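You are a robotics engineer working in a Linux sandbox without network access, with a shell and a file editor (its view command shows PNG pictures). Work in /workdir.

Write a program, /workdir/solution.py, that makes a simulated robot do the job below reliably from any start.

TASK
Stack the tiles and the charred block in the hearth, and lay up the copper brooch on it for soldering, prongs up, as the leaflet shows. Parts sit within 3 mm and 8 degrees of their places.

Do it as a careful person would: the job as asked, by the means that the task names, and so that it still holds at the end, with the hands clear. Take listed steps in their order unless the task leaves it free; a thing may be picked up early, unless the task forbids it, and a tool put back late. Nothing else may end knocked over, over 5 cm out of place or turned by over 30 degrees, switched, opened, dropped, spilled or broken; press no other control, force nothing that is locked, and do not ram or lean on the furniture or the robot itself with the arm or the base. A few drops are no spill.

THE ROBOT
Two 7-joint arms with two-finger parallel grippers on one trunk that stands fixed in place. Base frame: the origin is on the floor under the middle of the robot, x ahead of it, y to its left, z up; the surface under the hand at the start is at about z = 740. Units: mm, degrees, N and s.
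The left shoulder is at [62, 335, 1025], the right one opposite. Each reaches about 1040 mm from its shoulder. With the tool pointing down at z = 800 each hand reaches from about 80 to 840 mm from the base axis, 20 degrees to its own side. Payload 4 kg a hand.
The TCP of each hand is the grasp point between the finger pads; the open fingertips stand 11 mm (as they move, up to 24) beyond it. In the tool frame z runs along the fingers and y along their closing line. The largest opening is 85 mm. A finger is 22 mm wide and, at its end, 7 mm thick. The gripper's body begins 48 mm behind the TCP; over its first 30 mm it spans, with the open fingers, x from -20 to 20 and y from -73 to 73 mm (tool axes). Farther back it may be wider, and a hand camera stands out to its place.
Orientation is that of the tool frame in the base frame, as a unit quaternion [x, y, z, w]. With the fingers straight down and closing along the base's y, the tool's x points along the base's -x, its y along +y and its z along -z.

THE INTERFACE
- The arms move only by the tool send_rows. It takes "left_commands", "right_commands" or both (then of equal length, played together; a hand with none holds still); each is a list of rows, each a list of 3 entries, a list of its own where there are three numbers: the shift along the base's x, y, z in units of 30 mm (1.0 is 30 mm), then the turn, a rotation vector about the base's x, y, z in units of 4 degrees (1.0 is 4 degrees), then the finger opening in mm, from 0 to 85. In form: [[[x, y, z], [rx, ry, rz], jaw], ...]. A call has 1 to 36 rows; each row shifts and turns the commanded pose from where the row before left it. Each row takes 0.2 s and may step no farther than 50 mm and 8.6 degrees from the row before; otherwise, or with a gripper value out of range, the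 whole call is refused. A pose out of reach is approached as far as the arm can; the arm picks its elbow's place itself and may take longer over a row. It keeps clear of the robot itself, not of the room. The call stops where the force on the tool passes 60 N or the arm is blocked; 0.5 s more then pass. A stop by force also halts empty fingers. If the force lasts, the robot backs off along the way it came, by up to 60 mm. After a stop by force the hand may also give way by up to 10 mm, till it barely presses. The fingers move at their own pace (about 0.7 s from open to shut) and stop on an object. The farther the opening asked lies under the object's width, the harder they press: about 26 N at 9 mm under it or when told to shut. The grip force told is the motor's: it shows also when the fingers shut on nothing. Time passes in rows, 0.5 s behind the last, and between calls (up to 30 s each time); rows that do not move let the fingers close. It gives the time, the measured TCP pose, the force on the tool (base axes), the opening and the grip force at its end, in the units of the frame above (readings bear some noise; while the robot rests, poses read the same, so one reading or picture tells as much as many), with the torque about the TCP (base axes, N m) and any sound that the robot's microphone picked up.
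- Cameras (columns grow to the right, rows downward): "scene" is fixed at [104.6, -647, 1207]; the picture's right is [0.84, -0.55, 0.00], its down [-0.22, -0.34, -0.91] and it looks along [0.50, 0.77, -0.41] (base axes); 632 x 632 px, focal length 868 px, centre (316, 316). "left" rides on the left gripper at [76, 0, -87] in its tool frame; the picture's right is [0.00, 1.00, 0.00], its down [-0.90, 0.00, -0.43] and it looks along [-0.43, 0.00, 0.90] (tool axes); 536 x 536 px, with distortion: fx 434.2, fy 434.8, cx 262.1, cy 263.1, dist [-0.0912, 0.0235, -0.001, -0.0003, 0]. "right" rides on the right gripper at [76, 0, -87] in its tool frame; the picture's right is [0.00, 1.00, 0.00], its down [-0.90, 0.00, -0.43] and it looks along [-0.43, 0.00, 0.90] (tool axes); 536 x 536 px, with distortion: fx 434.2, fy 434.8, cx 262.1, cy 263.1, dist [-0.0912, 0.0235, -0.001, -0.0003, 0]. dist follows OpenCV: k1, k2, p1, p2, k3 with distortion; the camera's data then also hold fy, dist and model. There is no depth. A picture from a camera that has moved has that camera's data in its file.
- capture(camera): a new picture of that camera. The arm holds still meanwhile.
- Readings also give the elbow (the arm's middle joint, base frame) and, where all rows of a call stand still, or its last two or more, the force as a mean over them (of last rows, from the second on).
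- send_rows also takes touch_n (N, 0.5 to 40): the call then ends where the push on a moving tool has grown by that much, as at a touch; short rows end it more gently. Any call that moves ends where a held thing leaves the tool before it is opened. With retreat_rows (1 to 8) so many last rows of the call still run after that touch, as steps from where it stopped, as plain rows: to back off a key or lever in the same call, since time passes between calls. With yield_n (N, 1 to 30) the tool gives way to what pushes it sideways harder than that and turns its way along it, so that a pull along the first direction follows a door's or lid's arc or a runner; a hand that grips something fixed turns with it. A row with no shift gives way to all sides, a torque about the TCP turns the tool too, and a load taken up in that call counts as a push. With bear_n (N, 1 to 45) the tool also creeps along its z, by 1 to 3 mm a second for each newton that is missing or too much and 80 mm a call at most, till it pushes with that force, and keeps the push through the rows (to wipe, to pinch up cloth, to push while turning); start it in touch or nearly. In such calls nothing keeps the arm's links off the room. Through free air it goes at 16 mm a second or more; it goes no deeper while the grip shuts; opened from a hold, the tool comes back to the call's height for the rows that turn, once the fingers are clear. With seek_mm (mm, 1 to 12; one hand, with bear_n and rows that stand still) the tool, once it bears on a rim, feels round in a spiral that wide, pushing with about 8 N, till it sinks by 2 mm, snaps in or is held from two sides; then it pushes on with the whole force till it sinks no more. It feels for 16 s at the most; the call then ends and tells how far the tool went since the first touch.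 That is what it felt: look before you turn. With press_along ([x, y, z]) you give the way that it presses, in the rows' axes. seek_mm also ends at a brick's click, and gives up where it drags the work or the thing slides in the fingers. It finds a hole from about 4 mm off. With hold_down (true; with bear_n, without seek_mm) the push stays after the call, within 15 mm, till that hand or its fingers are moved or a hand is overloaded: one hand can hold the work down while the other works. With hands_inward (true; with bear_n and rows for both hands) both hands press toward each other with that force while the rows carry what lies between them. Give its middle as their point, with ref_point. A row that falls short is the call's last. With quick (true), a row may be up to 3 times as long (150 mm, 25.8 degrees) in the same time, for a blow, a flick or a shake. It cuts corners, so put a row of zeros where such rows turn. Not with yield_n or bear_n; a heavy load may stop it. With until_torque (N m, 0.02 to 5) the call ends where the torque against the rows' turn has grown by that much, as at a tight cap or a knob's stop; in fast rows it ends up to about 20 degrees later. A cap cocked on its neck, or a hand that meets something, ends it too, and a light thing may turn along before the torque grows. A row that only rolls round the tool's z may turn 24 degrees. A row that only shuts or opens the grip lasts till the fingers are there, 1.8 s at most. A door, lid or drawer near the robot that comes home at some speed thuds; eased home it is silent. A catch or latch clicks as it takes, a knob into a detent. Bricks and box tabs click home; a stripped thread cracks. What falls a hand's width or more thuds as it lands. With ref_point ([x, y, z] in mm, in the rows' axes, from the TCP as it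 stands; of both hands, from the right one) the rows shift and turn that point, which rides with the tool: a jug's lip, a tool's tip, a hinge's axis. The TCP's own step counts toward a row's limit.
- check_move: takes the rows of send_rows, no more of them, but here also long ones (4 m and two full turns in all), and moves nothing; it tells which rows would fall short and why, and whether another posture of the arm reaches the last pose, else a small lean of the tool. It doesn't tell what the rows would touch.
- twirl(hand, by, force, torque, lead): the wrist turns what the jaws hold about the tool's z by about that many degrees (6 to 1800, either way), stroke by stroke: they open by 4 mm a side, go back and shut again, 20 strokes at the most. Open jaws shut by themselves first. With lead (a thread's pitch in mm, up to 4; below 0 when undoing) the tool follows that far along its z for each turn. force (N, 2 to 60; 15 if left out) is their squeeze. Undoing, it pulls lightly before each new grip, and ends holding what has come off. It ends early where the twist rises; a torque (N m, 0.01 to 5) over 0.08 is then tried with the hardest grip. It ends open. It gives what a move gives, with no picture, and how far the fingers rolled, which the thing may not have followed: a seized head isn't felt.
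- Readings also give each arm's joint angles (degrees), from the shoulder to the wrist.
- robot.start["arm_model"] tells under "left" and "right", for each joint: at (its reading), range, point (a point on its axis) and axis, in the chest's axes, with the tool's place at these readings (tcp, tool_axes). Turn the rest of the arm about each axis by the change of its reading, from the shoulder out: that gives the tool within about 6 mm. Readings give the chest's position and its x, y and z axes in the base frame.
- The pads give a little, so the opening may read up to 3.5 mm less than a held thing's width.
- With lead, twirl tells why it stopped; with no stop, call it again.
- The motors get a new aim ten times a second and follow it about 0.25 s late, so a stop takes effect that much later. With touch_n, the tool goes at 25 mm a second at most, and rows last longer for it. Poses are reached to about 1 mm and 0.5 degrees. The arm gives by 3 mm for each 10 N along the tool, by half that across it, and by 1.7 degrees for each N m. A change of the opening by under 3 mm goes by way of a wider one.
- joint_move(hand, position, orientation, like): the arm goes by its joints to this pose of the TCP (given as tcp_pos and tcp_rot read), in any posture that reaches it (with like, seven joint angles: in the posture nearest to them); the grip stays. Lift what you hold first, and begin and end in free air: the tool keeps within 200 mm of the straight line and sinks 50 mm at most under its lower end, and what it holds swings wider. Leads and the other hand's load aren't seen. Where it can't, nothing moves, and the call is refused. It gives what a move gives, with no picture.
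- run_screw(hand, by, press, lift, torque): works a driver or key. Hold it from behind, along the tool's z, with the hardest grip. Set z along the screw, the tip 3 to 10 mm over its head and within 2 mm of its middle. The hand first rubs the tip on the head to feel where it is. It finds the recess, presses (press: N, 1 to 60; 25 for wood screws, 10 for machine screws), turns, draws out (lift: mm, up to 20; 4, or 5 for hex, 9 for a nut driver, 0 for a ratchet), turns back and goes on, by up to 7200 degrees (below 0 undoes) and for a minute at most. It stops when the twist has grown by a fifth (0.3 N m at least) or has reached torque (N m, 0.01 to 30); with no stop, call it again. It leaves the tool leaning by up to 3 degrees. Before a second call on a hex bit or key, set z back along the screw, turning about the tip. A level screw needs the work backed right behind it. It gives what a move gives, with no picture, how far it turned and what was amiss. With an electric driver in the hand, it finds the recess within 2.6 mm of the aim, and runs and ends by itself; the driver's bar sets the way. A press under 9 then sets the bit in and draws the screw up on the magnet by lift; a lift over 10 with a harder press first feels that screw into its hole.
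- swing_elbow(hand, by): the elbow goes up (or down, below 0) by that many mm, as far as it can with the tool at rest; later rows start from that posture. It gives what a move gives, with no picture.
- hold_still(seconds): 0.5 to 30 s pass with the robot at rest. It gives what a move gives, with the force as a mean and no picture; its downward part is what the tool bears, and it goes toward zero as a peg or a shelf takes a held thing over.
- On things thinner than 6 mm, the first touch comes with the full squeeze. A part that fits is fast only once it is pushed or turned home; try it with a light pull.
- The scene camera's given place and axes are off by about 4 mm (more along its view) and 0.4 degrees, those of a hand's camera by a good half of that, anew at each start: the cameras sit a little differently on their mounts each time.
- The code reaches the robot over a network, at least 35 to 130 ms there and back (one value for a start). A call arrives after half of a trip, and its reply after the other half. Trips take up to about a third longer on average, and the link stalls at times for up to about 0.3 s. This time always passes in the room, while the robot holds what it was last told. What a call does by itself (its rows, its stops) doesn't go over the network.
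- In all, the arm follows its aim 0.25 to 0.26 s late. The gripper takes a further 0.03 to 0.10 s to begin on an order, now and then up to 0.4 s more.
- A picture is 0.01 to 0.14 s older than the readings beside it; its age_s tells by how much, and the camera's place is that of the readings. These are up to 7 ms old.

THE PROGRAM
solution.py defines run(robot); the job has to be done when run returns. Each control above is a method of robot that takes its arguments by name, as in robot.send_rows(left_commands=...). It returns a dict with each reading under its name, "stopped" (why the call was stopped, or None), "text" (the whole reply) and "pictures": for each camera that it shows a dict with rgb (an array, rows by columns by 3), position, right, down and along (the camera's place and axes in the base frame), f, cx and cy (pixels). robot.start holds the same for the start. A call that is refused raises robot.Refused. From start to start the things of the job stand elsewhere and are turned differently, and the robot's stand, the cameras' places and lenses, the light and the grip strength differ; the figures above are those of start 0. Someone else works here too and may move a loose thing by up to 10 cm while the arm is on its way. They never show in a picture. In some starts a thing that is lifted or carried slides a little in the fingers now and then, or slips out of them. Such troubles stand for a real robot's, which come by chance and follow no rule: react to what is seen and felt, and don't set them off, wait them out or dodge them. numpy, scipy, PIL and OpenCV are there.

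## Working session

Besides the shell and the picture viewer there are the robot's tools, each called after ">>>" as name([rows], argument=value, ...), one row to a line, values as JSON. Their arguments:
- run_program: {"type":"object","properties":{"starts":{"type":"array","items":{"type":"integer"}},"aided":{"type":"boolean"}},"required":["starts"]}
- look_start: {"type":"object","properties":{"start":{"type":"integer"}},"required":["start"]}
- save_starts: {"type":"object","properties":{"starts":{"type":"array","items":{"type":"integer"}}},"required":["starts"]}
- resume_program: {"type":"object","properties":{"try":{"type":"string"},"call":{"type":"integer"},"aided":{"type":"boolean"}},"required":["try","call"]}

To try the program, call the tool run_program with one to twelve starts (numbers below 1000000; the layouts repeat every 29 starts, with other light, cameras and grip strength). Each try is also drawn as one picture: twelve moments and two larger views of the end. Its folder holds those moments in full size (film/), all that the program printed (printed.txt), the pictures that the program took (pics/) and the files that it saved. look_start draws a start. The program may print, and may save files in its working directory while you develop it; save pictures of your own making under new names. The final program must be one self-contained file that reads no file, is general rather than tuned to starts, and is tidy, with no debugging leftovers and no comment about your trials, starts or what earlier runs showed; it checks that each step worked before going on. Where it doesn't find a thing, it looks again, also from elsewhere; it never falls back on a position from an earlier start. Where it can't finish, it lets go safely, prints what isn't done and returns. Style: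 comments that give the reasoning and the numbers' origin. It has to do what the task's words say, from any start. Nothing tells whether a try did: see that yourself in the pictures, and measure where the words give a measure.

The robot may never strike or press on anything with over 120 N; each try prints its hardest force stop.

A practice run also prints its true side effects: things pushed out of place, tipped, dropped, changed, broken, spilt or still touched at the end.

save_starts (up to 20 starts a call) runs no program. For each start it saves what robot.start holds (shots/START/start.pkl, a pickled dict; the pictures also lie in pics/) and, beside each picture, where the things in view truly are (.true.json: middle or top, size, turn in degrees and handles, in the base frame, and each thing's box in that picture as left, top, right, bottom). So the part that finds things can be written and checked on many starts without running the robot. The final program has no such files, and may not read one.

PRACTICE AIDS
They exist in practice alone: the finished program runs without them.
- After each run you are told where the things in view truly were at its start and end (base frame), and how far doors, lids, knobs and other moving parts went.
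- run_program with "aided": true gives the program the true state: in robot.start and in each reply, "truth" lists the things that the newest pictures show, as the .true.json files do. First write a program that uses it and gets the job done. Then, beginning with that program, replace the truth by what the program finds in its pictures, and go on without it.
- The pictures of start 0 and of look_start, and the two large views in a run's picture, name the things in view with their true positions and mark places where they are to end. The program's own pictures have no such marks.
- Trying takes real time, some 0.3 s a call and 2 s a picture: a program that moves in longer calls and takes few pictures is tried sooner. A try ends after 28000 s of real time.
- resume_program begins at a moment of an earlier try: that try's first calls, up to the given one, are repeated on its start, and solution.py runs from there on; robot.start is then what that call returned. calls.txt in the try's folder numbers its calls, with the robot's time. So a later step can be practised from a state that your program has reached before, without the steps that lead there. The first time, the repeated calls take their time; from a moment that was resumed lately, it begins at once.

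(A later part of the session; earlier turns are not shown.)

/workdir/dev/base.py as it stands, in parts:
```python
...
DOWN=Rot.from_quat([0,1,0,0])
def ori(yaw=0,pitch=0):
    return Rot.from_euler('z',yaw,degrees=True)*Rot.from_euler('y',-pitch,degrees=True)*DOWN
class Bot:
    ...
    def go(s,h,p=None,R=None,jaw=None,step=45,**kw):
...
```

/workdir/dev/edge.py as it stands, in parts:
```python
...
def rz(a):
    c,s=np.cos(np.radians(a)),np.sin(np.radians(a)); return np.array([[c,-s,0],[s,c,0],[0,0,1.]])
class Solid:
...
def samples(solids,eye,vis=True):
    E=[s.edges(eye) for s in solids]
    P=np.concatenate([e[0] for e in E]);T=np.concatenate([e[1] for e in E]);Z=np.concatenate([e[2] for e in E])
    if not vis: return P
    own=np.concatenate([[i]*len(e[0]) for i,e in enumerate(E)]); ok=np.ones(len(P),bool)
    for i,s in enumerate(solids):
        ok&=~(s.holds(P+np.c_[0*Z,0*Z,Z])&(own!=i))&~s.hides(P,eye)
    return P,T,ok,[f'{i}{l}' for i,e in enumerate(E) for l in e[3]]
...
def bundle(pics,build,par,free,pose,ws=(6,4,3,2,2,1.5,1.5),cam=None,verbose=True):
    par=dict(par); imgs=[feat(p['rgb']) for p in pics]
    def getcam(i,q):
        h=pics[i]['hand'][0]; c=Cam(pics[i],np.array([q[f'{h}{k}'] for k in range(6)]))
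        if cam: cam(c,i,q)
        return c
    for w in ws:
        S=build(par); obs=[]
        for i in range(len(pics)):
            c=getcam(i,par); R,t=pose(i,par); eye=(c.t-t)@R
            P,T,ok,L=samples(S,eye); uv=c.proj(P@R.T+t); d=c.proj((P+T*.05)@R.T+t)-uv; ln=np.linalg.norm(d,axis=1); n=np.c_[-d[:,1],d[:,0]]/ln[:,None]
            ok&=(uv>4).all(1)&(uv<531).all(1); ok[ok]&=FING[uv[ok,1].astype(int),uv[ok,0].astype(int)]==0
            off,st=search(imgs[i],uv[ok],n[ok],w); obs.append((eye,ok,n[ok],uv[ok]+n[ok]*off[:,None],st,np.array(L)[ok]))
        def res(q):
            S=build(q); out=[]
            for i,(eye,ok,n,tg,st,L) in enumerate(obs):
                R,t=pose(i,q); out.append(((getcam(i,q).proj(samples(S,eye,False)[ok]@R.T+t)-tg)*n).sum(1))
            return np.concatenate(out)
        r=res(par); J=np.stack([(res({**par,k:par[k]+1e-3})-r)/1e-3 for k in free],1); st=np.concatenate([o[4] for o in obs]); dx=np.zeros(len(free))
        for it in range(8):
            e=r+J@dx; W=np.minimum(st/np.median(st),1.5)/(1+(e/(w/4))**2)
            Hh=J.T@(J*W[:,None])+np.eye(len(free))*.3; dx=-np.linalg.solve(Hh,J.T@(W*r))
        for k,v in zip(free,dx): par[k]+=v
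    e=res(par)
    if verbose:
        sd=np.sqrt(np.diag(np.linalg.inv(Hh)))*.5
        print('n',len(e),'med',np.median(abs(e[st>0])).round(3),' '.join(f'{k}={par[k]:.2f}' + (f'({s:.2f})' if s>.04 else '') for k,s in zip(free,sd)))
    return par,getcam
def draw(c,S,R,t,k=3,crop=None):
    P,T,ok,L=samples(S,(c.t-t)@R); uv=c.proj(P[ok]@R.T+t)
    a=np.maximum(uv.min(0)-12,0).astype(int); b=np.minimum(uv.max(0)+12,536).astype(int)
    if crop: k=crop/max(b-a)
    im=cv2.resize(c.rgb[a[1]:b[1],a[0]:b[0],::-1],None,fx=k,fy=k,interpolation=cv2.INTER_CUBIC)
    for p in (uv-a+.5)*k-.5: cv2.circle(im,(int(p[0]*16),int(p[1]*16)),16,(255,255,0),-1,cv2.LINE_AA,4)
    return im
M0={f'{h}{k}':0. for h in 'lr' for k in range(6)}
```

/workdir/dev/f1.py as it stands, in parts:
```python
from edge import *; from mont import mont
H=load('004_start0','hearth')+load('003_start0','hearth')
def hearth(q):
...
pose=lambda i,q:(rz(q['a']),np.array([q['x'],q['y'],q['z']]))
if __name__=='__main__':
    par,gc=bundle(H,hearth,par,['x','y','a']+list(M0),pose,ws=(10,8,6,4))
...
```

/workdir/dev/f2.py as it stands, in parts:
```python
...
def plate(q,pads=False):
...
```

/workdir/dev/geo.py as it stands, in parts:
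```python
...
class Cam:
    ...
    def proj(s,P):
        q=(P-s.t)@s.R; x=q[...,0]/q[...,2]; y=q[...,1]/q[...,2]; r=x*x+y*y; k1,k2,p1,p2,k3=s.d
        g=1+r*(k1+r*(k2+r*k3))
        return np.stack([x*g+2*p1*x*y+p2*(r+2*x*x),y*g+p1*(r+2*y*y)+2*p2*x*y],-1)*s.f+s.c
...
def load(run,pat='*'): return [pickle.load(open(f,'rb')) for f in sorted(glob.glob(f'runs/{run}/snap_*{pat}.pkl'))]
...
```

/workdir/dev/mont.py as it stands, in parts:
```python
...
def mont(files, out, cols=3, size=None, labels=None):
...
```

View /workdir/view/a.png

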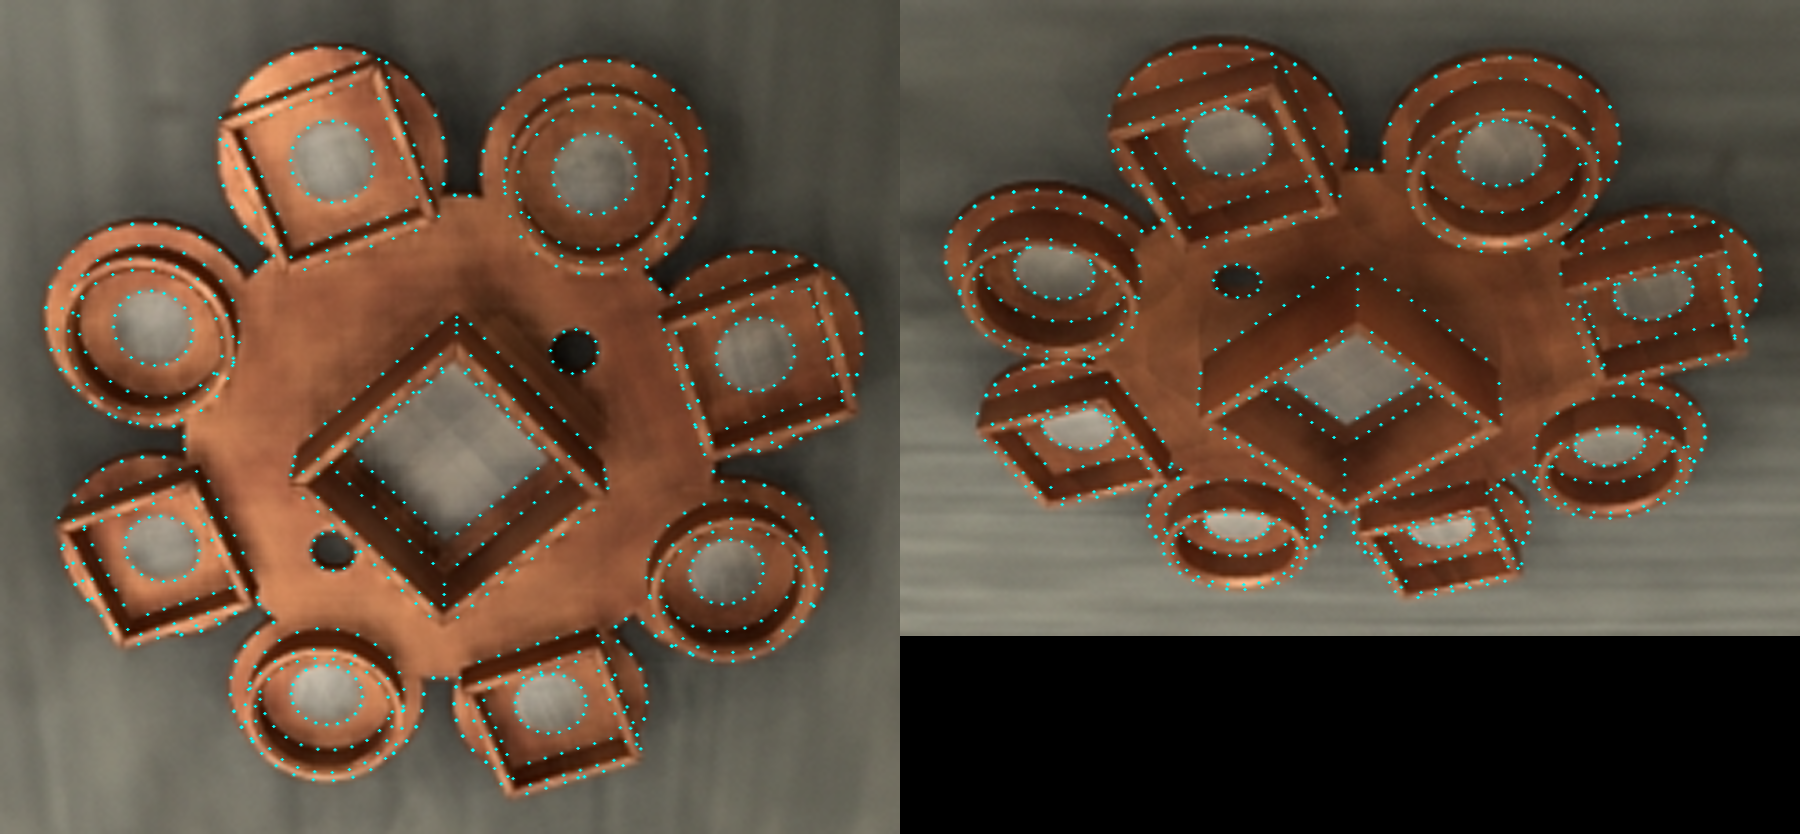

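```bash
cd /workdir; python3 - <<'E'
import re
s=open('dev/edge.py').read()
s=s.replace("S=build(par); obs=[]","obs=[]").replace("c=getcam(i,par); R,t=pose(i,par)","S=build(par,i); c=getcam(i,par); R,t=pose(i,par)")
s=s.replace("S=build(q); out=[]","out=[]; memo={}").replace("R,t=pose(i,q); out.append(((getcam(i,q).proj(samples(S,eye,False)","R,t=pose(i,q); k=pics[i].get('obj')\n                if k not in memo: memo[k]=build(q,i)\n                S=memo[k]; out.append(((getcam(i,q).proj(samples(S,eye,False)")
open('dev/edge.py','w').write(s)
E
cat > dev/f3.py <<'E'
from edge import *; from mont import mont
import f1,f2
A=load('004_start0'); B=load('003_start0')
def prong(q,p):
    h,w,z1,z2,z3,z4,pc,pr,mb=[q[p+k] for k in('h','w','z1','z2','z3','z4','pc','pr','mb')]
    S=[Solid(False,h,(0,z1),inner=h-w,n=(6,6,2)),Solid(False,h,(z2,z3),inner=h-w,n=(6,6,1))]
    for x in(-1,1):
        for y in(-1,1): S.append(Solid(True,pr,(z1,z4),(x*pc,y*pc),n=(6,0,8),skip='ob'))
    for k in range(4): S.append(Solid(False,(w/2*.8,mb),(z1,z2),rz(90*k)[:2,0]*(h-w/2),90*k,n=(0,0,2),skip='otob'))
    return S
def sub(q,p): return {k[len(p):]:v for k,v in q.items() if k.startswith(p)}
def build(q,i):
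    o=pics[i]['obj']
    if o=='H': return f1.hearth(sub(q,'H.'))
    if o=='P': return f2.plate(sub(q,'P.'))
    if o=='B': return [Solid(False,(q['B.hx'],q['B.hy']),(0,q['B.h']),n=(30,12,4))]+[Solid(True,q['B.pr'],(q['B.h'],q['B.pz']),(s*q['B.px'],0),n=(8,0,5),skip='ot') for s in(-1,1)]
    if o=='T': return [Solid(False,(q['T.hx'],q['T.hy']),(0,q['T.h']),n=(12,24,3))]
    if o in 'SL': return prong(q,o+'.')
    if o=='U': return [Solid(True,q['U.ro'],(0,q['U.h']),inner=q['U.ri'],n=(24,0,8))]
def pose(i,q):
    o=pics[i]['obj']; return rz(q[o+'.a']),np.array([q[o+'.x'],q[o+'.y'],q['z']])
pics=[]
for o,n in (('H','hearth'),('P','plate'),('B','block'),('T','tile'),('S','small'),('L','large')):
    pics+=[dict(p,obj=o) for p in A if p['name']==n]
pics+=[dict(B[i],obj='H') for i in(8,9,10)]+[dict(B[i],obj='B') for i in(16,17)]+[dict(A[i],obj='P') for i in (20,21,32,33)]+[dict(B[i],obj='L') for i in(18,19)]
pics+=[dict(A[i],obj='U') for i in (25,26,27,28,29,30,31,32,33,34,35,36,37,38,39,40,41,42,43)]
par=dict(M0,z=740.,l0=1.05,l1=-1.64,l2=.48,l3=-.3,l5=-.19,r0=.6,r1=-1.9,r2=-.5,r3=-.3,r4=.6,r5=-.45,fs=0.,cx=0.,cy=0.)
for p,d in (('H.',dict(f1.par,x=660.45,y=70.3,bz=3.,ox=29.,oy=54.,ix=26.,iy=51.,rz=7.,w0=81.,w1=85.,c0=30.,c1=34.,wz=25.,bx=96.,by=68.,vx=84.5,vy=56.5)),('P.',dict(f2.par,x=502.1,y=-55.2,a=42.7,t=2.,pz=2.1,rz=6.,sz=6.,ro=8.1,so=7.5,si=6.5,ci=9.5)),
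   ('B.',dict(x=671.,y=407.,a=90.,hx=80.,hy=29.,h=22.,pr=1.5,pz=30.,px=16.)),('T.',dict(x=531.,y=265.,a=-166.,hx=25.,hy=50.,h=15.)),
   ('S.',dict(x=591.,y=-147.,a=103.,h=6.,w=1.2,z1=5.,z2=8.5,z3=12.,z4=17.,pc=5.2,pr=.9,mb=.6)),('L.',dict(x=574.,y=-258.,a=95.,h=9.,w=1.3,z1=8.,z2=13.5,z3=18.,z4=26.,pc=8.1,pr=1.,mb=.7)),('U.',dict(x=576.,y=-188.,a=0.,ro=6.5,ri=5.3,h=14.))):
    par.update({p+k:v for k,v in d.items() if k not in M0 and k!='z'})
def cam(c,i,q): c.f=c.f+q['fs']; c.c=c.c+[q['cx'],q['cy']]
PO=[o+'.'+k for o in 'HPBTSLU' for k in 'xya']
if __name__=='__main__':
    par,gc=bundle(pics,build,par,PO+list(M0)+['B.h'],pose,ws=(4,3,2.5,2),cam=cam)
    free=[k for k in par if k not in('z','fs','cx','cy')]
    par,gc=bundle(pics,build,par,free,pose,ws=(2.5,2,2,1.5,1.5),cam=cam)
    pickle.dump(par,open('dev/all.pkl','wb'))
    idx=lambda o,k:[i for i,p in enumerate(pics) if p['obj']==o][k]
    mont([draw(gc(i,par),build(par,i),*pose(i,par),crop=620) for i in(idx('H',8),idx('H',10),idx('B',4),idx('S',4),idx('L',4),idx('L',2))],'view/a.png',3)
    bundle(pics,build,par,free+['z','fs','cx','cy'],pose,ws=(1.5,1.5),cam=cam)
E
time python3 dev/f3.py
```

```text
n 26115 med 0.528 H.x=660.61 H.y=70.29 H.a=-89.84 P.x=502.14 P.y=-55.23 P.a=42.44 B.x=671.81 B.y=408.00 B.a=90.33 T.x=531.44 T.y=265.29 T.a=-166.05(0.05) S.x=592.07 S.y=-147.07 S.a=102.61(0.13) L.x=574.40 L.y=-257.53 L.a=95.75(0.06) U.x=576.95 U.y=-187.56 U.a=0.01(0.91) l0=0.87 l1=-1.63 l2=1.80 l3=-0.28 l4=0.03 l5=-0.35 r0=0.92 r1=0.54 r2=-0.90 r3=0.50 r4=0.50 r5=-0.16 B.h=21.79
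n 26159 med 0.355 l0=1.09 l1=-0.90 l2=0.56 l3=-0.28 l4=-0.02 l5=-0.25 r0=1.10 r1=-0.01 r2=-0.97 r3=0.28 r4=0.43 r5=-0.10 H.x=660.54 H.y=70.34 H.a=-89.93 H.bx=95.76 H.by=67.74 H.bz=4.04 H.ox=28.44 H.oy=54.76 H.ix=26.52 H.iy=51.50 H.px=33.00 H.rz=8.23 H.w0=81.37 H.w1=84.89 H.c0=30.22 H.c1=33.74 H.cx=70.52 H.wz=26.52 H.vr=3.72 H.vz=5.61(0.04) H.vx=84.20 H.vy=56.14 P.x=502.16 P.y=-55.23 P.a=42.36 P.R=30.98 P.pr=3.77 P.pz=2.19 P.lr=10.21 P.t=2.15 P.ro=8.15 P.ri=6.79 P.rz=5.77 P.so=7.52 P.si=6.50 P.sz=6.00 P.dr=25.96 P.co=10.61 P.ci=9.50 P.cz=10.06 P.cp=6.90 P.hr=2.25 P.hx=15.98 B.x=671.87 B.y=407.92 B.a=90.26 B.hx=79.81 B.hy=28.65 B.h=23.50(0.04) B.pr=1.41 B.pz=30.00(0.91) B.px=16.01 T.x=531.64 T.y=265.33 T.a=-166.17(0.04) T.hx=24.57 T.hy=49.79 T.h=14.68(0.06) S.x=591.99 S.y=-146.96 S.a=102.70(0.12) S.h=5.95 S.w=0.85 S.z1=5.33(0.05) S.z2=9.47(0.05) S.z3=12.58 S.z4=16.65(0.06) S.pc=4.93 S.pr=0.97 S.mb=0.83 L.x=574.12 L.y=-257.51 L.a=95.68(0.06) L.h=8.97 L.w=0.94 L.z1=8.25 L.z2=14.23(0.04) L.z3=19.06 L.z4=26.20(0.05) L.pc=8.01 L.pr=0.95 L.mb=0.84 U.x=576.84 U.y=-187.65 U.a=0.01(0.91) U.ro=6.05 U.ri=5.20 U.h=14.45
n 26169 med 0.347 l0=1.05 l1=-0.61 l2=0.62(0.05) l3=-0.08 l4=-0.05 l5=-0.25 r0=1.04 r1=-0.15 r2=-0.87(0.06) r3=0.40 r4=0.41 r5=-0.09 H.x=660.55 H.y=70.36 H.a=-89.93 H.bx=95.70 H.by=67.71 H.bz=3.52 H.ox=28.42 H.oy=54.72 H.ix=26.51 H.iy=51.49 H.px=32.98 H.rz=7.72 H.w0=81.33 H.w1=84.85 H.c0=30.20 H.c1=33.70 H.cx=70.49 H.wz=26.00 H.vr=3.71 H.vz=5.11(0.05) H.vx=84.15 H.vy=56.10 P.x=502.16 P.y=-55.24 P.a=42.35 P.R=30.98 P.pr=3.77 P.pz=1.48 P.lr=10.22 P.t=1.44 P.ro=8.16 P.ri=6.78 P.rz=5.10 P.so=7.52 P.si=6.49 P.sz=5.28 P.dr=25.95 P.co=10.61 P.ci=9.50 P.cz=9.33 P.cp=6.90 P.hr=2.25 P.hx=15.97 B.x=671.85 B.y=407.87 B.a=90.26 B.hx=79.85 B.hy=28.75 B.h=22.87(0.04) B.pr=1.40 B.pz=30.00(0.91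) B.px=15.95 T.x=531.59 T.y=265.31 T.a=-166.22(0.04) T.hx=24.62 T.hy=49.76 T.h=14.15(0.06) S.x=591.98 S.y=-146.96 S.a=102.74(0.12) S.h=5.97 S.w=0.89 S.z1=4.58(0.05) S.z2=8.77(0.05) S.z3=11.87 S.z4=15.88(0.06) S.pc=4.93 S.pr=0.97 S.mb=0.85 L.x=574.05 L.y=-257.51 L.a=95.64(0.06) L.h=8.99 L.w=0.98 L.z1=7.55 L.z2=13.57(0.04) L.z3=18.37 L.z4=25.51(0.05) L.pc=8.01 L.pr=0.96 L.mb=0.85 U.x=576.84 U.y=-187.62 U.a=0.01(0.91) U.ro=6.09 U.ri=5.17 U.h=13.73 z=740.78 fs=-0.31(0.13) cx=-0.34(0.14) cy=-1.34(0.15)
real	1m18.240s
user	1m19.665s
sys	0m0.614s
```

View /workdir/view/a.png

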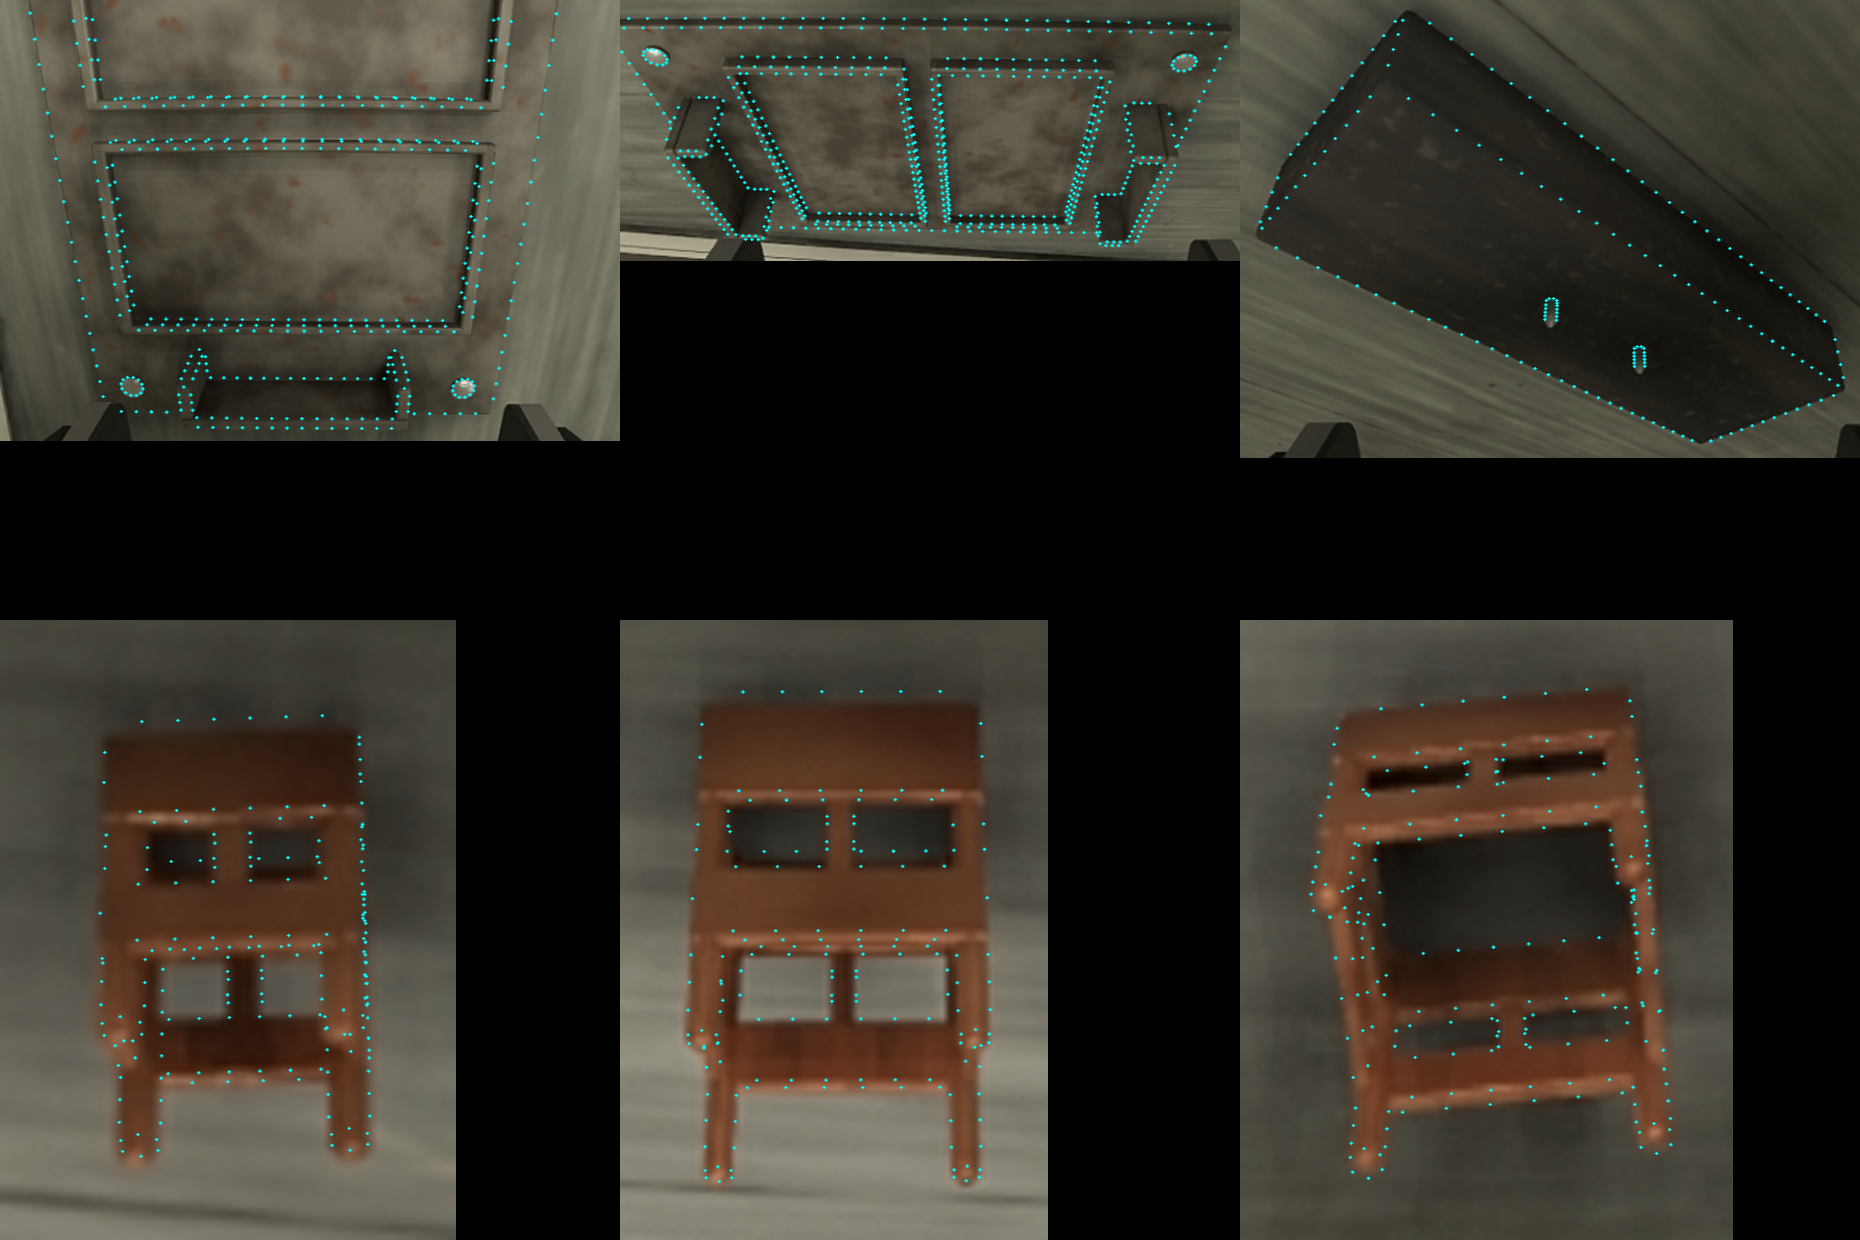

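```bash
cd /workdir; cat dev/base.py > solution.py; cat >> solution.py <<'E'
np.set_printoptions(suppress=True,precision=2)
def run(robot):
    b=Bot(robot); h='left'
    def cam():
        p=robot.capture(camera=h)['pictures'][h]; A=np.c_[p['right'],p['down'],p['along']]
        a=np.radians(25.5); M=np.array([[0,-np.cos(a),-np.sin(a)],[1,0,0],[0,-np.sin(a),np.cos(a)]])
        R=Rot.from_matrix(A@M.T); return p['position']-R.apply([76,0,-87]),(R*DOWN.inv()).as_rotvec(degrees=True)
    def step(d,rv=(0,0,0),n=1,**kw):
        b.last=robot.send_rows(left_commands=[[list(np.array(d)/30/n),list(np.array(rv)/4/n),b.jaw[h]]]*n,**kw); return b.last
    b.go(h,[580,380,850],ori(30)); b.go(h,[450,380,800],ori(0),jaw=20)
    p0,r0=cam(); t0=b.pose(h)[0]; print('tcp-cam',t0-p0,r0)
    tot=np.zeros(3)
    for d in [(0,0,0),(.3,0,0),(.3,0,0),(.3,0,0),(-.3,0,0),(-.3,0,0),(-1,0,0),(1,0,0),(0,.3,0),(0,.3,0),(0,-.3,0),(0,-.6,0),(0,1,0),(0,0,-1),(0,0,-3),(0,0,-3),(0,0,1),(0,0,3),(0,0,-3),(0,0,0)]:
        step(d); tot+=d; p,r=cam(); print('cmd',d,'sum',tot,'cam',p-p0,'tcp',b.pose(h)[0]-t0,'rot',r-r0)
    for rv in [(0,0,.5),(0,0,-1),(.5,0,0),(0,.5,0),(-.5,-.5,.5)]:
        step((0,0,0),rv); p,r=cam(); print('rot',rv,'cam',p-p0,'rot',r-r0)
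    for w,tn,sp in ((85,2,1),(58,2,1),(50,2,1),(21,2,1),(12,2,1),(12,1,.5),(12,.5,.3),(12,2,5)):
        b.go(h,[450,380,775],ori(0),jaw=w); step((0,0,0),n=3)
        tip=11+np.sqrt(57.15**2-(w/2-5)**2)-43.1
        b.go(h,[450,380,740+tip+4]); t=b.last['t']
        r=step((0,0,-8),n=int(8/sp),touch_n=tn); p,rr=cam()
        print('touch',w,tn,sp,'stopped',r['stopped'],'tcp',r['left_tcp_pos'],'cam',p,'F',r['left_contact_force'],'dt',r['t']-t,'model',740+tip, r['left_width'])
        r=robot.hold_still(seconds=1); print('   hold',r['left_tcp_pos'],r['left_contact_force'],{k:v for k,v in r.items() if 'mean' in k}); b.last=r
        r=step((0,0,-1),n=1); print('   push1',r['left_tcp_pos'],r['left_contact_force'])
        r=step((0,0,0),n=4); print('   still',r['left_tcp_pos'],r['left_contact_force'],{k:v for k,v in r.items() if 'mean' in k})
    print(r['text'])
    b.go(h,[450,380,900],ori(0),jaw=85)
    b.go('right',[400,100,900],ori(0))
E
```

```text
(no output)
```

>>> run_program(starts=[0])

```text
start 0: the program ran to its end; ended at 98 s after 119 calls; force stops 0; side effects: none; picture: runs/005_start0/film.png
truly, at the start (base frame, mm): clay hearth tile middle [466.0, 149.0, 747.0], turned 73.0 degrees; clay hearth tile middle [531.0, 265.0, 747.0], turned -166.0 degrees; pinned charred block middle [671.0, 407.0, 755.0], turned 90.0 degrees; brooch back plate middle [502.0, -55.0, 745.0], turned 42.0 degrees; round tube setting middle [539.0, 46.0, 747.0], turned -105.0 degrees; small prong setting middle [521.0, -238.0, 749.0], turned 74.0 degrees; round tube setting middle [629.0, -202.0, 747.0], turned 156.0 degrees; small prong setting middle [668.0, -159.0, 749.0], turned 79.0 degrees; round tube setting middle [499.0, 69.0,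 747.0], turned -129.0 degrees; small prong setting middle [509.0, -154.0, 749.0], turned -142.0 degrees; round tube setting middle [576.0, -188.0, 747.0], turned -136.0 degrees; small prong setting middle [591.0, -147.0, 749.0], turned 103.0 degrees; large prong setting middle [574.0, -258.0, 753.0], turned 95.0 degrees; link plate middle [570.0, -345.0, 744.0], turned -96.0 degrees; link plate middle [655.0, -336.0, 744.0], turned -85.0 degrees; long pendant plate middle [612.0, -434.0, 745.0], turned -86.0 degrees
truly, at the end (base frame, mm): clay hearth tile middle [466.0, 149.0, 747.0], turned 73.0 degrees; clay hearth tile middle [531.0, 265.0, 747.0], turned -166.0 degrees; pinned charred block middle [671.0, 407.0, 755.0], turned 90.0 degrees; brooch back plate middle [502.0, -55.0, 745.0], turned 42.0 degrees; round tube setting middle [539.0, 46.0, 747.0], turned -105.0 degrees; small prong setting middle [521.0, -238.0, 749.0], turned 74.0 degrees; round tube setting middle [629.0, -202.0, 747.0], turned 156.0 degrees; small prong setting middle [668.0, -159.0, 749.0], turned 79.0 degrees; round tube setting middle [499.0, 69.0, 747.0], turned -129.0 degrees; small prong setting middle [509.0, -154.0, 749.0], turned -142.0 degrees; round tube setting middle [576.0, -188.0, 747.0], turned -136.0 degrees; small prong setting middle [591.0, -147.0, 749.0], turned 103.0 degrees; large prong setting middle [574.0, -258.0, 753.0], turned 95.0 degrees; brooch leaflet middle [850.0, 69.0, 873.0], turned -97.0 degrees
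t tcp [450.5, 379.4, 764.4] cam [451.44 380.27 764.53] F [0.1, 0.5, -0.1] dt 4.6000000000000085 model 765.04125042384 11.9
   hold [450.6, 379.4, 764.4] [-0.1, 0.4, 0.7] {'left_mean force': [0.0, 0.27, 0.02], 'right_mean force': [0.02, -0.1, -0.18]}
   push1 [450.6, 379.4, 764.3] [-0.5, -0.2, 2.2]
   still [450.6, 379.4, 764.3] [-0.3, -0.1, 2.1] {'left_mean force': [-0.43, 0.15, 2.58], 'right_mean force': [0.11, -0.03, -0.02]}
left go [450. 380. 775.] err [-0.3  0.3 -1.5] [0.   0.   0.23] None F [0.0, 0.3, -0.2] w 11.9 0.0 J [-26.3, 40.1, -26.8, 115.8, 33.6, 31.7, 155.4] t 87.7 []
left go [450. 380. 769.] err [0.1 0.3 0.6] [0. 0. 0.] None F [-0.9, -0.5, 0.0] w 11.9 0.0 J [-26.0, 40.6, -26.4, 115.8, 34.0, 31.2, 155.2] t 89.6 []
touch 12 2 5 stopped stopped in row 1 (left hand): the force on the tool changed by as much as was asked; the commanded pose now lies on the row's line, as far along as the tool got tcp [450.2, 380.1, 764.3] cam [450.73 380.57 764.53] F [0.1, -0.3, 1.4] dt 1.1000000000000085 model 765.04125042384 11.9
   hold [450.2, 380.2, 764.3] [-0.4, 0.9, 0.1] {'left_mean force': [-0.14, 0.12, 0.19], 'right_mean force': [0.1, 0.0, -0.08]}
   push1 [450.2, 380.2, 764.2] [-0.1, -0.1, 2.6]
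   still [450.2, 380.2, 764.2] [-0.4, -0.2, 2.6] {'left_mean force': [-0.46, 0.13, 2.47], 'right_mean force': [-0.1, 0.08, -0.12]}
t: 94.4
left_tcp_pos: [450.2, 380.2, 764.2]
left_tcp_rot: [-0.002, 1.0, 0.0, 0.0]
left_contact_force: [-0.4, -0.2, 2.6]
left_mean force: [-0.46, 0.13, 2.47]
left_ft_torque: [-0.03, 0.0, 0.0]
left_width: 11.9
left_grip_force: 0.0
left_joint angles: [-25.6, 41.3, -25.9, 115.9, 34.6, 30.4, 154.6]
left_elbow: [307.3, 455.5, 1342.1]
right_tcp_pos: [464.1, -283.2, 1049.5]
right_tcp_rot: [0.001, 1.0, 0.0, 0.0]
right_contact_force: [0.2, 0.1, -0.4]
right_mean force: [-0.1, 0.08, -0.12]
right_ft_torque: [0.01, -0.02, 0.03]
right_width: 85.2
right_grip_force: 0.1
right_joint angles: [-41.3, 35.7, -82.8, 88.2, 35.4, 87.2, 138.1]
right_elbow: [233.9, -498.0, 1370.0]
left joints allow a turn about the tool's z of: [50.0, -360.0]
chest position: [0.1, -0.1, 1024.8]
chest axes: [[1.0, 0.0, 0.0001], [0.0, 1.0, 0.0], [-0.0001, 0.0, 1.0]]
left go [450. 380. 900.] err [-0.6 -1.1 -1.3] [ 0.23 -0.23  0.23] None F [-0.2, 0.2, -0.6] w 85.1 0.1 J [-35.7, 27.2, -39.5, 108.6, 22.0, 51.7, 165.2] t 95.8 []
right go [400. 100. 900.] err [ 0.4 -0.1 -0.3] [-0.34  0.   -0.11] None F [0.6, -0.1, -0.1] w 85.2 0.1 J [24.1, 52.7, -58.5, 75.5, 44.5, 75.7, 97.3] t 98.3 []
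```

```bash
cd /workdir; grep -v " go " runs/005_start0/printed.txt | head -59 | sed "s/stopped stopped in row \([0-9]*\).*tool got/row \1/; s/, 'right_mean.*//; s/left_mean force//" | cut -c1-200
```

```text
tcp-cam [-0.78 -0.84  0.16] [ 0.3  -0.25  0.14]
cmd (0, 0, 0) sum [0. 0. 0.] cam [ 0.53 -0.12 -0.03] tcp [0.4 0.2 0. ] rot [-0.04  0.17  0.18]
cmd (0.3, 0, 0) sum [0.3 0.  0. ] cam [0.8  0.65 0.04] tcp [ 1.   1.  -0.2] rot [-0.05  0.2   0.17]
cmd (0.3, 0, 0) sum [0.6 0.  0. ] cam [0.95 0.34 0.28] tcp [ 1.2  0.7 -0.1] rot [-0.07  0.16  0.19]
cmd (0.3, 0, 0) sum [0.9 0.  0. ] cam [2.17 0.12 0.1 ] tcp [2.1 0.3 0.1] rot [-0.06  0.15  0.16]
cmd (-0.3, 0, 0) sum [0.6 0.  0. ] cam [2.05 0.12 0.08] tcp [1.9 0.4 0. ] rot [-0.06  0.16  0.17]
cmd (-0.3, 0, 0) sum [0.3 0.  0. ] cam [2.06 0.13 0.09] tcp [2.  0.4 0.1] rot [-0.06  0.16  0.17]
cmd (-1, 0, 0) sum [-0.7  0.   0. ] cam [ 0.43 -0.45  0.17] tcp [ 0.4 -0.2 -0.1] rot [-0.03  0.17  0.15]
cmd (1, 0, 0) sum [0.3 0.  0. ] cam [ 0.54 -0.44  0.17] tcp [ 0.6 -0.1  0. ] rot [-0.04  0.17  0.17]
cmd (0, 0.3, 0) sum [0.3 0.3 0. ] cam [1.06 0.57 0.29] tcp [1.1 0.8 0.1] rot [-0.05  0.16  0.18]
cmd (0, 0.3, 0) sum [0.3 0.6 0. ] cam [0.96 0.46 0.29] tcp [1.  0.8 0. ] rot [-0.04  0.16  0.17]
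cmd (0, -0.3, 0) sum [0.3 0.3 0. ] cam [0.96 0.47 0.29] tcp [1.  0.8 0.1] rot [-0.04  0.16  0.17]
cmd (0, -0.6, 0) sum [ 0.3 -0.3  0. ] cam [ 2.08 -0.12  0.41] tcp [2.1 0.1 0.1] rot [-0.03  0.14  0.17]
cmd (0, 1, 0) sum [0.3 0.7 0. ] cam [0.81 0.5  0.05] tcp [0.9 0.7 0. ] rot [-0.04  0.19  0.2 ]
cmd (0, 0, -1) sum [ 0.3  0.7 -1. ] cam [ 0.93  0.47 -0.64] tcp [ 0.9  0.7 -1.1] rot [-0.03  0.18  0.16]
cmd (0, 0, -3) sum [ 0.3  0.7 -4. ] cam [ 0.72  0.36 -4.15] tcp [ 0.9  0.5 -4.4] rot [-0.04  0.18  0.16]
cmd (0, 0, -3) sum [ 0.3  0.7 -7. ] cam [ 1.42  1.15 -6.95] tcp [ 1.5  1.5 -7.4] rot [-0.05  0.18  0.17]
cmd (0, 0, 1) sum [ 0.3  0.7 -6. ] cam [ 1.47  1.4  -5.8 ] tcp [ 1.6  1.5 -5.9] rot [-0.03  0.15  0.18]
cmd (0, 0, 3) sum [ 0.3  0.7 -3. ] cam [ 1.27  1.27 -2.6 ] tcp [ 1.5  1.6 -2.6] rot [-0.05  0.15  0.18]
cmd (0, 0, -3) sum [ 0.3  0.7 -6. ] cam [ 0.94  0.26 -6.23] tcp [ 0.9  0.7 -6.5] rot [-0.04  0.17  0.17]
cmd (0, 0, 0) sum [ 0.3  0.7 -6. ] cam [ 1.09  0.38 -5.88] tcp [ 1.   0.8 -6.1] rot [-0.03  0.14  0.17]
rot (0, 0, 0.5) cam [ 1.01  0.25 -5.85] rot [-0.05  0.19  0.7 ]
rot (0, 0, -1) cam [ 1.14  0.5  -5.33] rot [-0.04  0.17 -0.33]
rot (0.5, 0, 0) cam [ 1.2   0.77 -5.33] rot [ 0.67  0.33 -0.27]
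rot (0, 0.5, 0) cam [ 1.67  0.5  -5.12] rot [ 0.23  0.55 -0.34]
rot (-0.5, -0.5, 0.5) cam [ 1.14  0.89 -5.42] rot [-0.04  0.17  0.18]
touch 85 2 1 row 7 tcp [450.1, 379.6, 751.1] cam [450.91 380.06 751.25] F [0.2, -0.8, -0.3] dt 1.8999999999999986 model 751.026239112633 85.1
   hold [450.2, 379.7, 751.1] [-0.8, -0.3, 0.1] {'': [-0.12, -0.04, 0.45]
   push1 [450.3, 379.7, 751.0] [-0.8, -0.2, 2.5]
   still [450.3, 379.7, 751.0] [-0.4, 0.1, 2.0] {'': [0.07, -0.05, 2.55]
touch 58 2 1 row 6 tcp [449.8, 379.9, 759.5] cam [450.47 380.57 759.64] F [0.2, -0.3, 1.7] dt 1.7999999999999972 model 759.7663908518801 58.6
   hold [449.8, 380.0, 759.5] [0.0, -0.2, 0.7] {'': [0.16, -0.41, 1.08]
   push1 [449.9, 379.9, 759.4] [0.6, -0.2, 2.6]
   still [449.6, 380.1, 759.3] [0.3, -2.0, 2.5] {'': [0.82, -0.85, 2.59]
touch 50 2 1 row 6 tcp [449.2, 379.7, 760.9] cam [449.98 380.47 760.97] F [0.9, 0.2, -0.3] dt 1.8000000000000043 model 761.4361793556469 49.9
   hold [449.3, 379.8, 761.0] [0.3, -0.8, 0.5] {'': [0.14, -0.11, 0.31]
   push1 [449.4, 379.8, 760.9] [-0.8, -0.3, 2.9]
   still [449.4, 379.8, 760.9] [-0.4, 0.9, 2.1] {'': [-0.23, 0.0, 2.66]
touch 21 2 1 row 6 tcp [450.2, 379.7, 764.2] cam [450.84 380.22 764.33] F [0.4, 0.7, -0.1] dt 1.7999999999999972 model 764.7847299369523 20.9
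   hold [450.2, 379.8, 764.2] [0.3, -0.1, -0.1] {'': [0.11, 0.13, 0.21]
   push1 [450.3, 379.8, 764.2] [-0.1, 0.0, 2.9]
   still [450.3, 379.8, 764.2] [-0.5, 1.3, 2.5] {'': [-0.54, 0.03, 2.56]
touch 12 2 1 row 7 tcp [449.8, 380.3, 764.1] cam [450.32 381.02 764.22] F [0.4, -0.5, -1.6] dt 1.8999999999999986 model 765.04125042384 11.9
   hold [449.8, 380.3, 764.1] [0.0, 0.0, 0.0] {'': [0.04, 0.01, 0.08]
   push1 [449.8, 380.3, 764.0] [-1.6, -0.5, 3.5]
   still [449.8, 380.3, 764.0] [0.3, 0.3, 2.6] {'': [-0.57, -0.15, 2.52]
touch 12 1 0.5 row 13 tcp [450.5, 380.3, 764.4] cam [451.24 380.92 764.53] F [0.1, -0.6, 0.2] dt 3.1000000000000085 model 765.04125042384 11.9
   hold [450.6, 380.4, 764.4] [-0.3, -0.4, -0.1] {'': [-0.08, 0.0, 0.17]
   push1 [450.6, 380.4, 764.3] [-0.4, -0.2, 3.0]
   still [450.6, 380.4, 764.3] [-0.4, 0.4, 2.3] {'': [-0.2, 0.15, 2.66]
touch 12 0.5 0.3 row 20 tcp [450.5, 379.4, 764.4] cam [451.44 380.27 764.53] F [0.1, 0.5, -0.1] dt 4.6000000000000085 model 765.04125042384 11.9
   hold [450.6, 379.4, 764.4] [-0.1, 0.4, 0.7] {'': [0.0, 0.27, 0.02]
   push1 [450.6, 379.4, 764.3] [-0.5, -0.2, 2.2]
   still [450.6, 379.4, 764.3] [-0.3, -0.1, 2.1] {'': [-0.43, 0.15, 2.58]
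touch 12 2 5 row 1 tcp [450.2, 380.1, 764.3] cam [450.73 380.57 764.53] F [0.1, -0.3, 1.4] dt 1.1000000000000085 model 765.04125042384 11.9
   hold [450.2, 380.2, 764.3] [-0.4, 0.9, 0.1] {'': [-0.14, 0.12, 0.19]
   push1 [450.2, 380.2, 764.2] [-0.1, -0.1, 2.6]
   still [450.2, 380.2, 764.2] [-0.4, -0.2, 2.6] {'': [-0.46, 0.13, 2.47]
t: 94.4
```

```bash
cd /workdir; cat dev/base.py > solution.py; cat >> solution.py <<'E'
np.set_printoptions(suppress=True,precision=2,linewidth=200)
def run(robot):
    b=Bot(robot); h='left'; log=[]
    def step(d,n=1,pad=0,tag='',**kw):
        b.last=robot.send_rows(left_commands=[[list(np.array(d)/30/n),[0,0,0],b.jaw[h]]]*n+[[[0,0,0],[0,0,0],b.jaw[h]]]*pad,**kw)
        log.append((tag,list(map(float,d)),b.last['left_tcp_pos'],b.last['t'],b.last['left_joint angles']))
    b.go(h,[650,90,850],ori(60),jaw=12)
    for i in range(20): step((0,0,0),tag='zero')
    for i in range(6):
        b.last=robot.hold_still(seconds=1); log.append(('hold',[0,0,0],b.last['left_tcp_pos'],b.last['t'],b.last['left_joint angles']))
    for i in range(20): step((0,0,.5*(-1)**i),tag='z.5')
    for i in range(20): step((0,0,2*(-1)**i),tag='z2')
    for i in range(20): step((0,0,2*(-1)**i),n=4,tag='z2n4')
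    for i in range(20): step((0,0,2*(-1)**i),n=1,pad=4,tag='z2pad')
    for i in range(20): step((0,0,2*(-1)**i),n=2,tag='z2touch',touch_n=1)
    for i in range(20): step((0,0,-.3),tag='z-.3')
    for i in range(30): step((.2 if i<15 else -.2,0,0),tag='x.2')
    for i in range(10): step((0,0,0),n=8,tag='zero8')
    pickle.dump(log,open('log.pkl','wb'))
E
```

```text
(no output)
```

>>> run_program(starts=[0])

```text
start 0: the program ran to its end; ended at 193 s after 187 calls; force stops 0; side effects: none; picture: runs/006_start0/film.png
truly, at the start (base frame, mm): clay hearth tile middle [466.0, 149.0, 747.0], turned 73.0 degrees; clay hearth tile middle [531.0, 265.0, 747.0], turned -166.0 degrees; pinned charred block middle [671.0, 407.0, 755.0], turned 90.0 degrees; brooch back plate middle [502.0, -55.0, 745.0], turned 42.0 degrees; round tube setting middle [539.0, 46.0, 747.0], turned -105.0 degrees; small prong setting middle [521.0, -238.0, 749.0], turned 74.0 degrees; round tube setting middle [629.0, -202.0, 747.0], turned 156.0 degrees; small prong setting middle [668.0, -159.0, 749.0], turned 79.0 degrees; round tube setting middle [499.0, 69.0, 747.0], turned -129.0 degrees; small prong setting middle [509.0, -154.0, 749.0], turned -142.0 degrees; round tube setting middle [576.0, -188.0, 747.0], turned -136.0 degrees; small prong setting middle [591.0, -147.0, 749.0], turned 103.0 degrees; large prong setting middle [574.0, -258.0, 753.0], turned 95.0 degrees; link plate middle [570.0, -345.0, 744.0], turned -96.0 degrees; link plate middle [655.0, -336.0, 744.0], turned -85.0 degrees; long pendant plate middle [612.0, -434.0, 745.0], turned -86.0 degrees
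truly, at the end (base frame, mm): clay hearth tile middle [466.0, 149.0, 747.0], turned 73.0 degrees; clay hearth tile middle [531.0, 265.0, 747.0], turned -166.0 degrees; pinned charred block middle [671.0, 407.0, 755.0], turned 90.0 degrees; brooch back plate middle [502.0, -55.0, 745.0], turned 42.0 degrees; round tube setting middle [539.0, 46.0, 747.0], turned -105.0 degrees; small prong setting middle [521.0, -238.0, 749.0], turned 74.0 degrees; round tube setting middle [629.0, -202.0, 747.0], turned 156.0 degrees; small prong setting middle [668.0, -159.0, 749.0], turned 79.0 degrees; round tube setting middle [499.0, 69.0, 747.0], turned -129.0 degrees; small prong setting middle [509.0, -154.0, 749.0], turned -142.0 degrees; round tube setting middle [576.0, -188.0, 747.0], turned -136.0 degrees; small prong setting middle [591.0, -147.0, 749.0], turned 103.0 degrees; large prong setting middle [574.0, -258.0, 753.0], turned 95.0 degrees; brooch leaflet middle [850.0, 69.0, 873.0], turned -97.0 degrees; link plate middle [570.0, -345.0, 744.0], turned -96.0 degrees; link plate middle [655.0, -336.0, 744.0], turned -85.0 degrees
left go [650.  90. 850.] err [-0.7  0.2  1.2] [ 0.1   0.06 -0.1 ] None F [0.2, -0.3, 2.3] w 11.8 0.0 J [20.2, 54.6, -4.4, 55.8, 3.8, 69.9, 96.0] t 2.2 []
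```

```bash
cd /workdir; python3 - <<'E'
import pickle,numpy as np,cv2
L=pickle.load(open('runs/006_start0/log.pkl','rb'))
cmd=np.cumsum([l[1] for l in L],0)+[650,90,850]; e=np.array([l[2] for l in L])-cmd
im=np.full((750,1900,3),255,np.uint8)
for a in range(3):
    y0=125+250*a
    for v in(-1,0,1): cv2.line(im,(0,y0-int(v*70)),(1900,y0-int(v*70)),(200,200,200))
    m=e[:,a].mean()
    pts=np.array([[10+10*i,y0-(e[i,a]-m)*70] for i in range(len(L))]).astype(np.int32); cv2.polylines(im,[pts],False,(255,0,0))
    for p in pts: cv2.circle(im,tuple(map(int,p)),2,(0,0,255),-1)
for i,l in enumerate(L):
    if i==0 or L[i-1][0]!=l[0]: cv2.line(im,(5+10*i,0),(5+10*i,750),(0,0,0)); cv2.putText(im,l[0],(8+10*i,15),0,.5,(0,0,0))
cv2.imwrite('view/a.png',im); print(e.mean(0),L[0][4],L[-1][4])
E
```

```text
[-0.19086022  0.51021505 -0.10645161] [20.2, 54.6, -4.5, 56.1, 3.9, 69.5, 96.1] [20.5, 55.0, -3.8, 56.2, 3.4, 69.0, 96.4]
```

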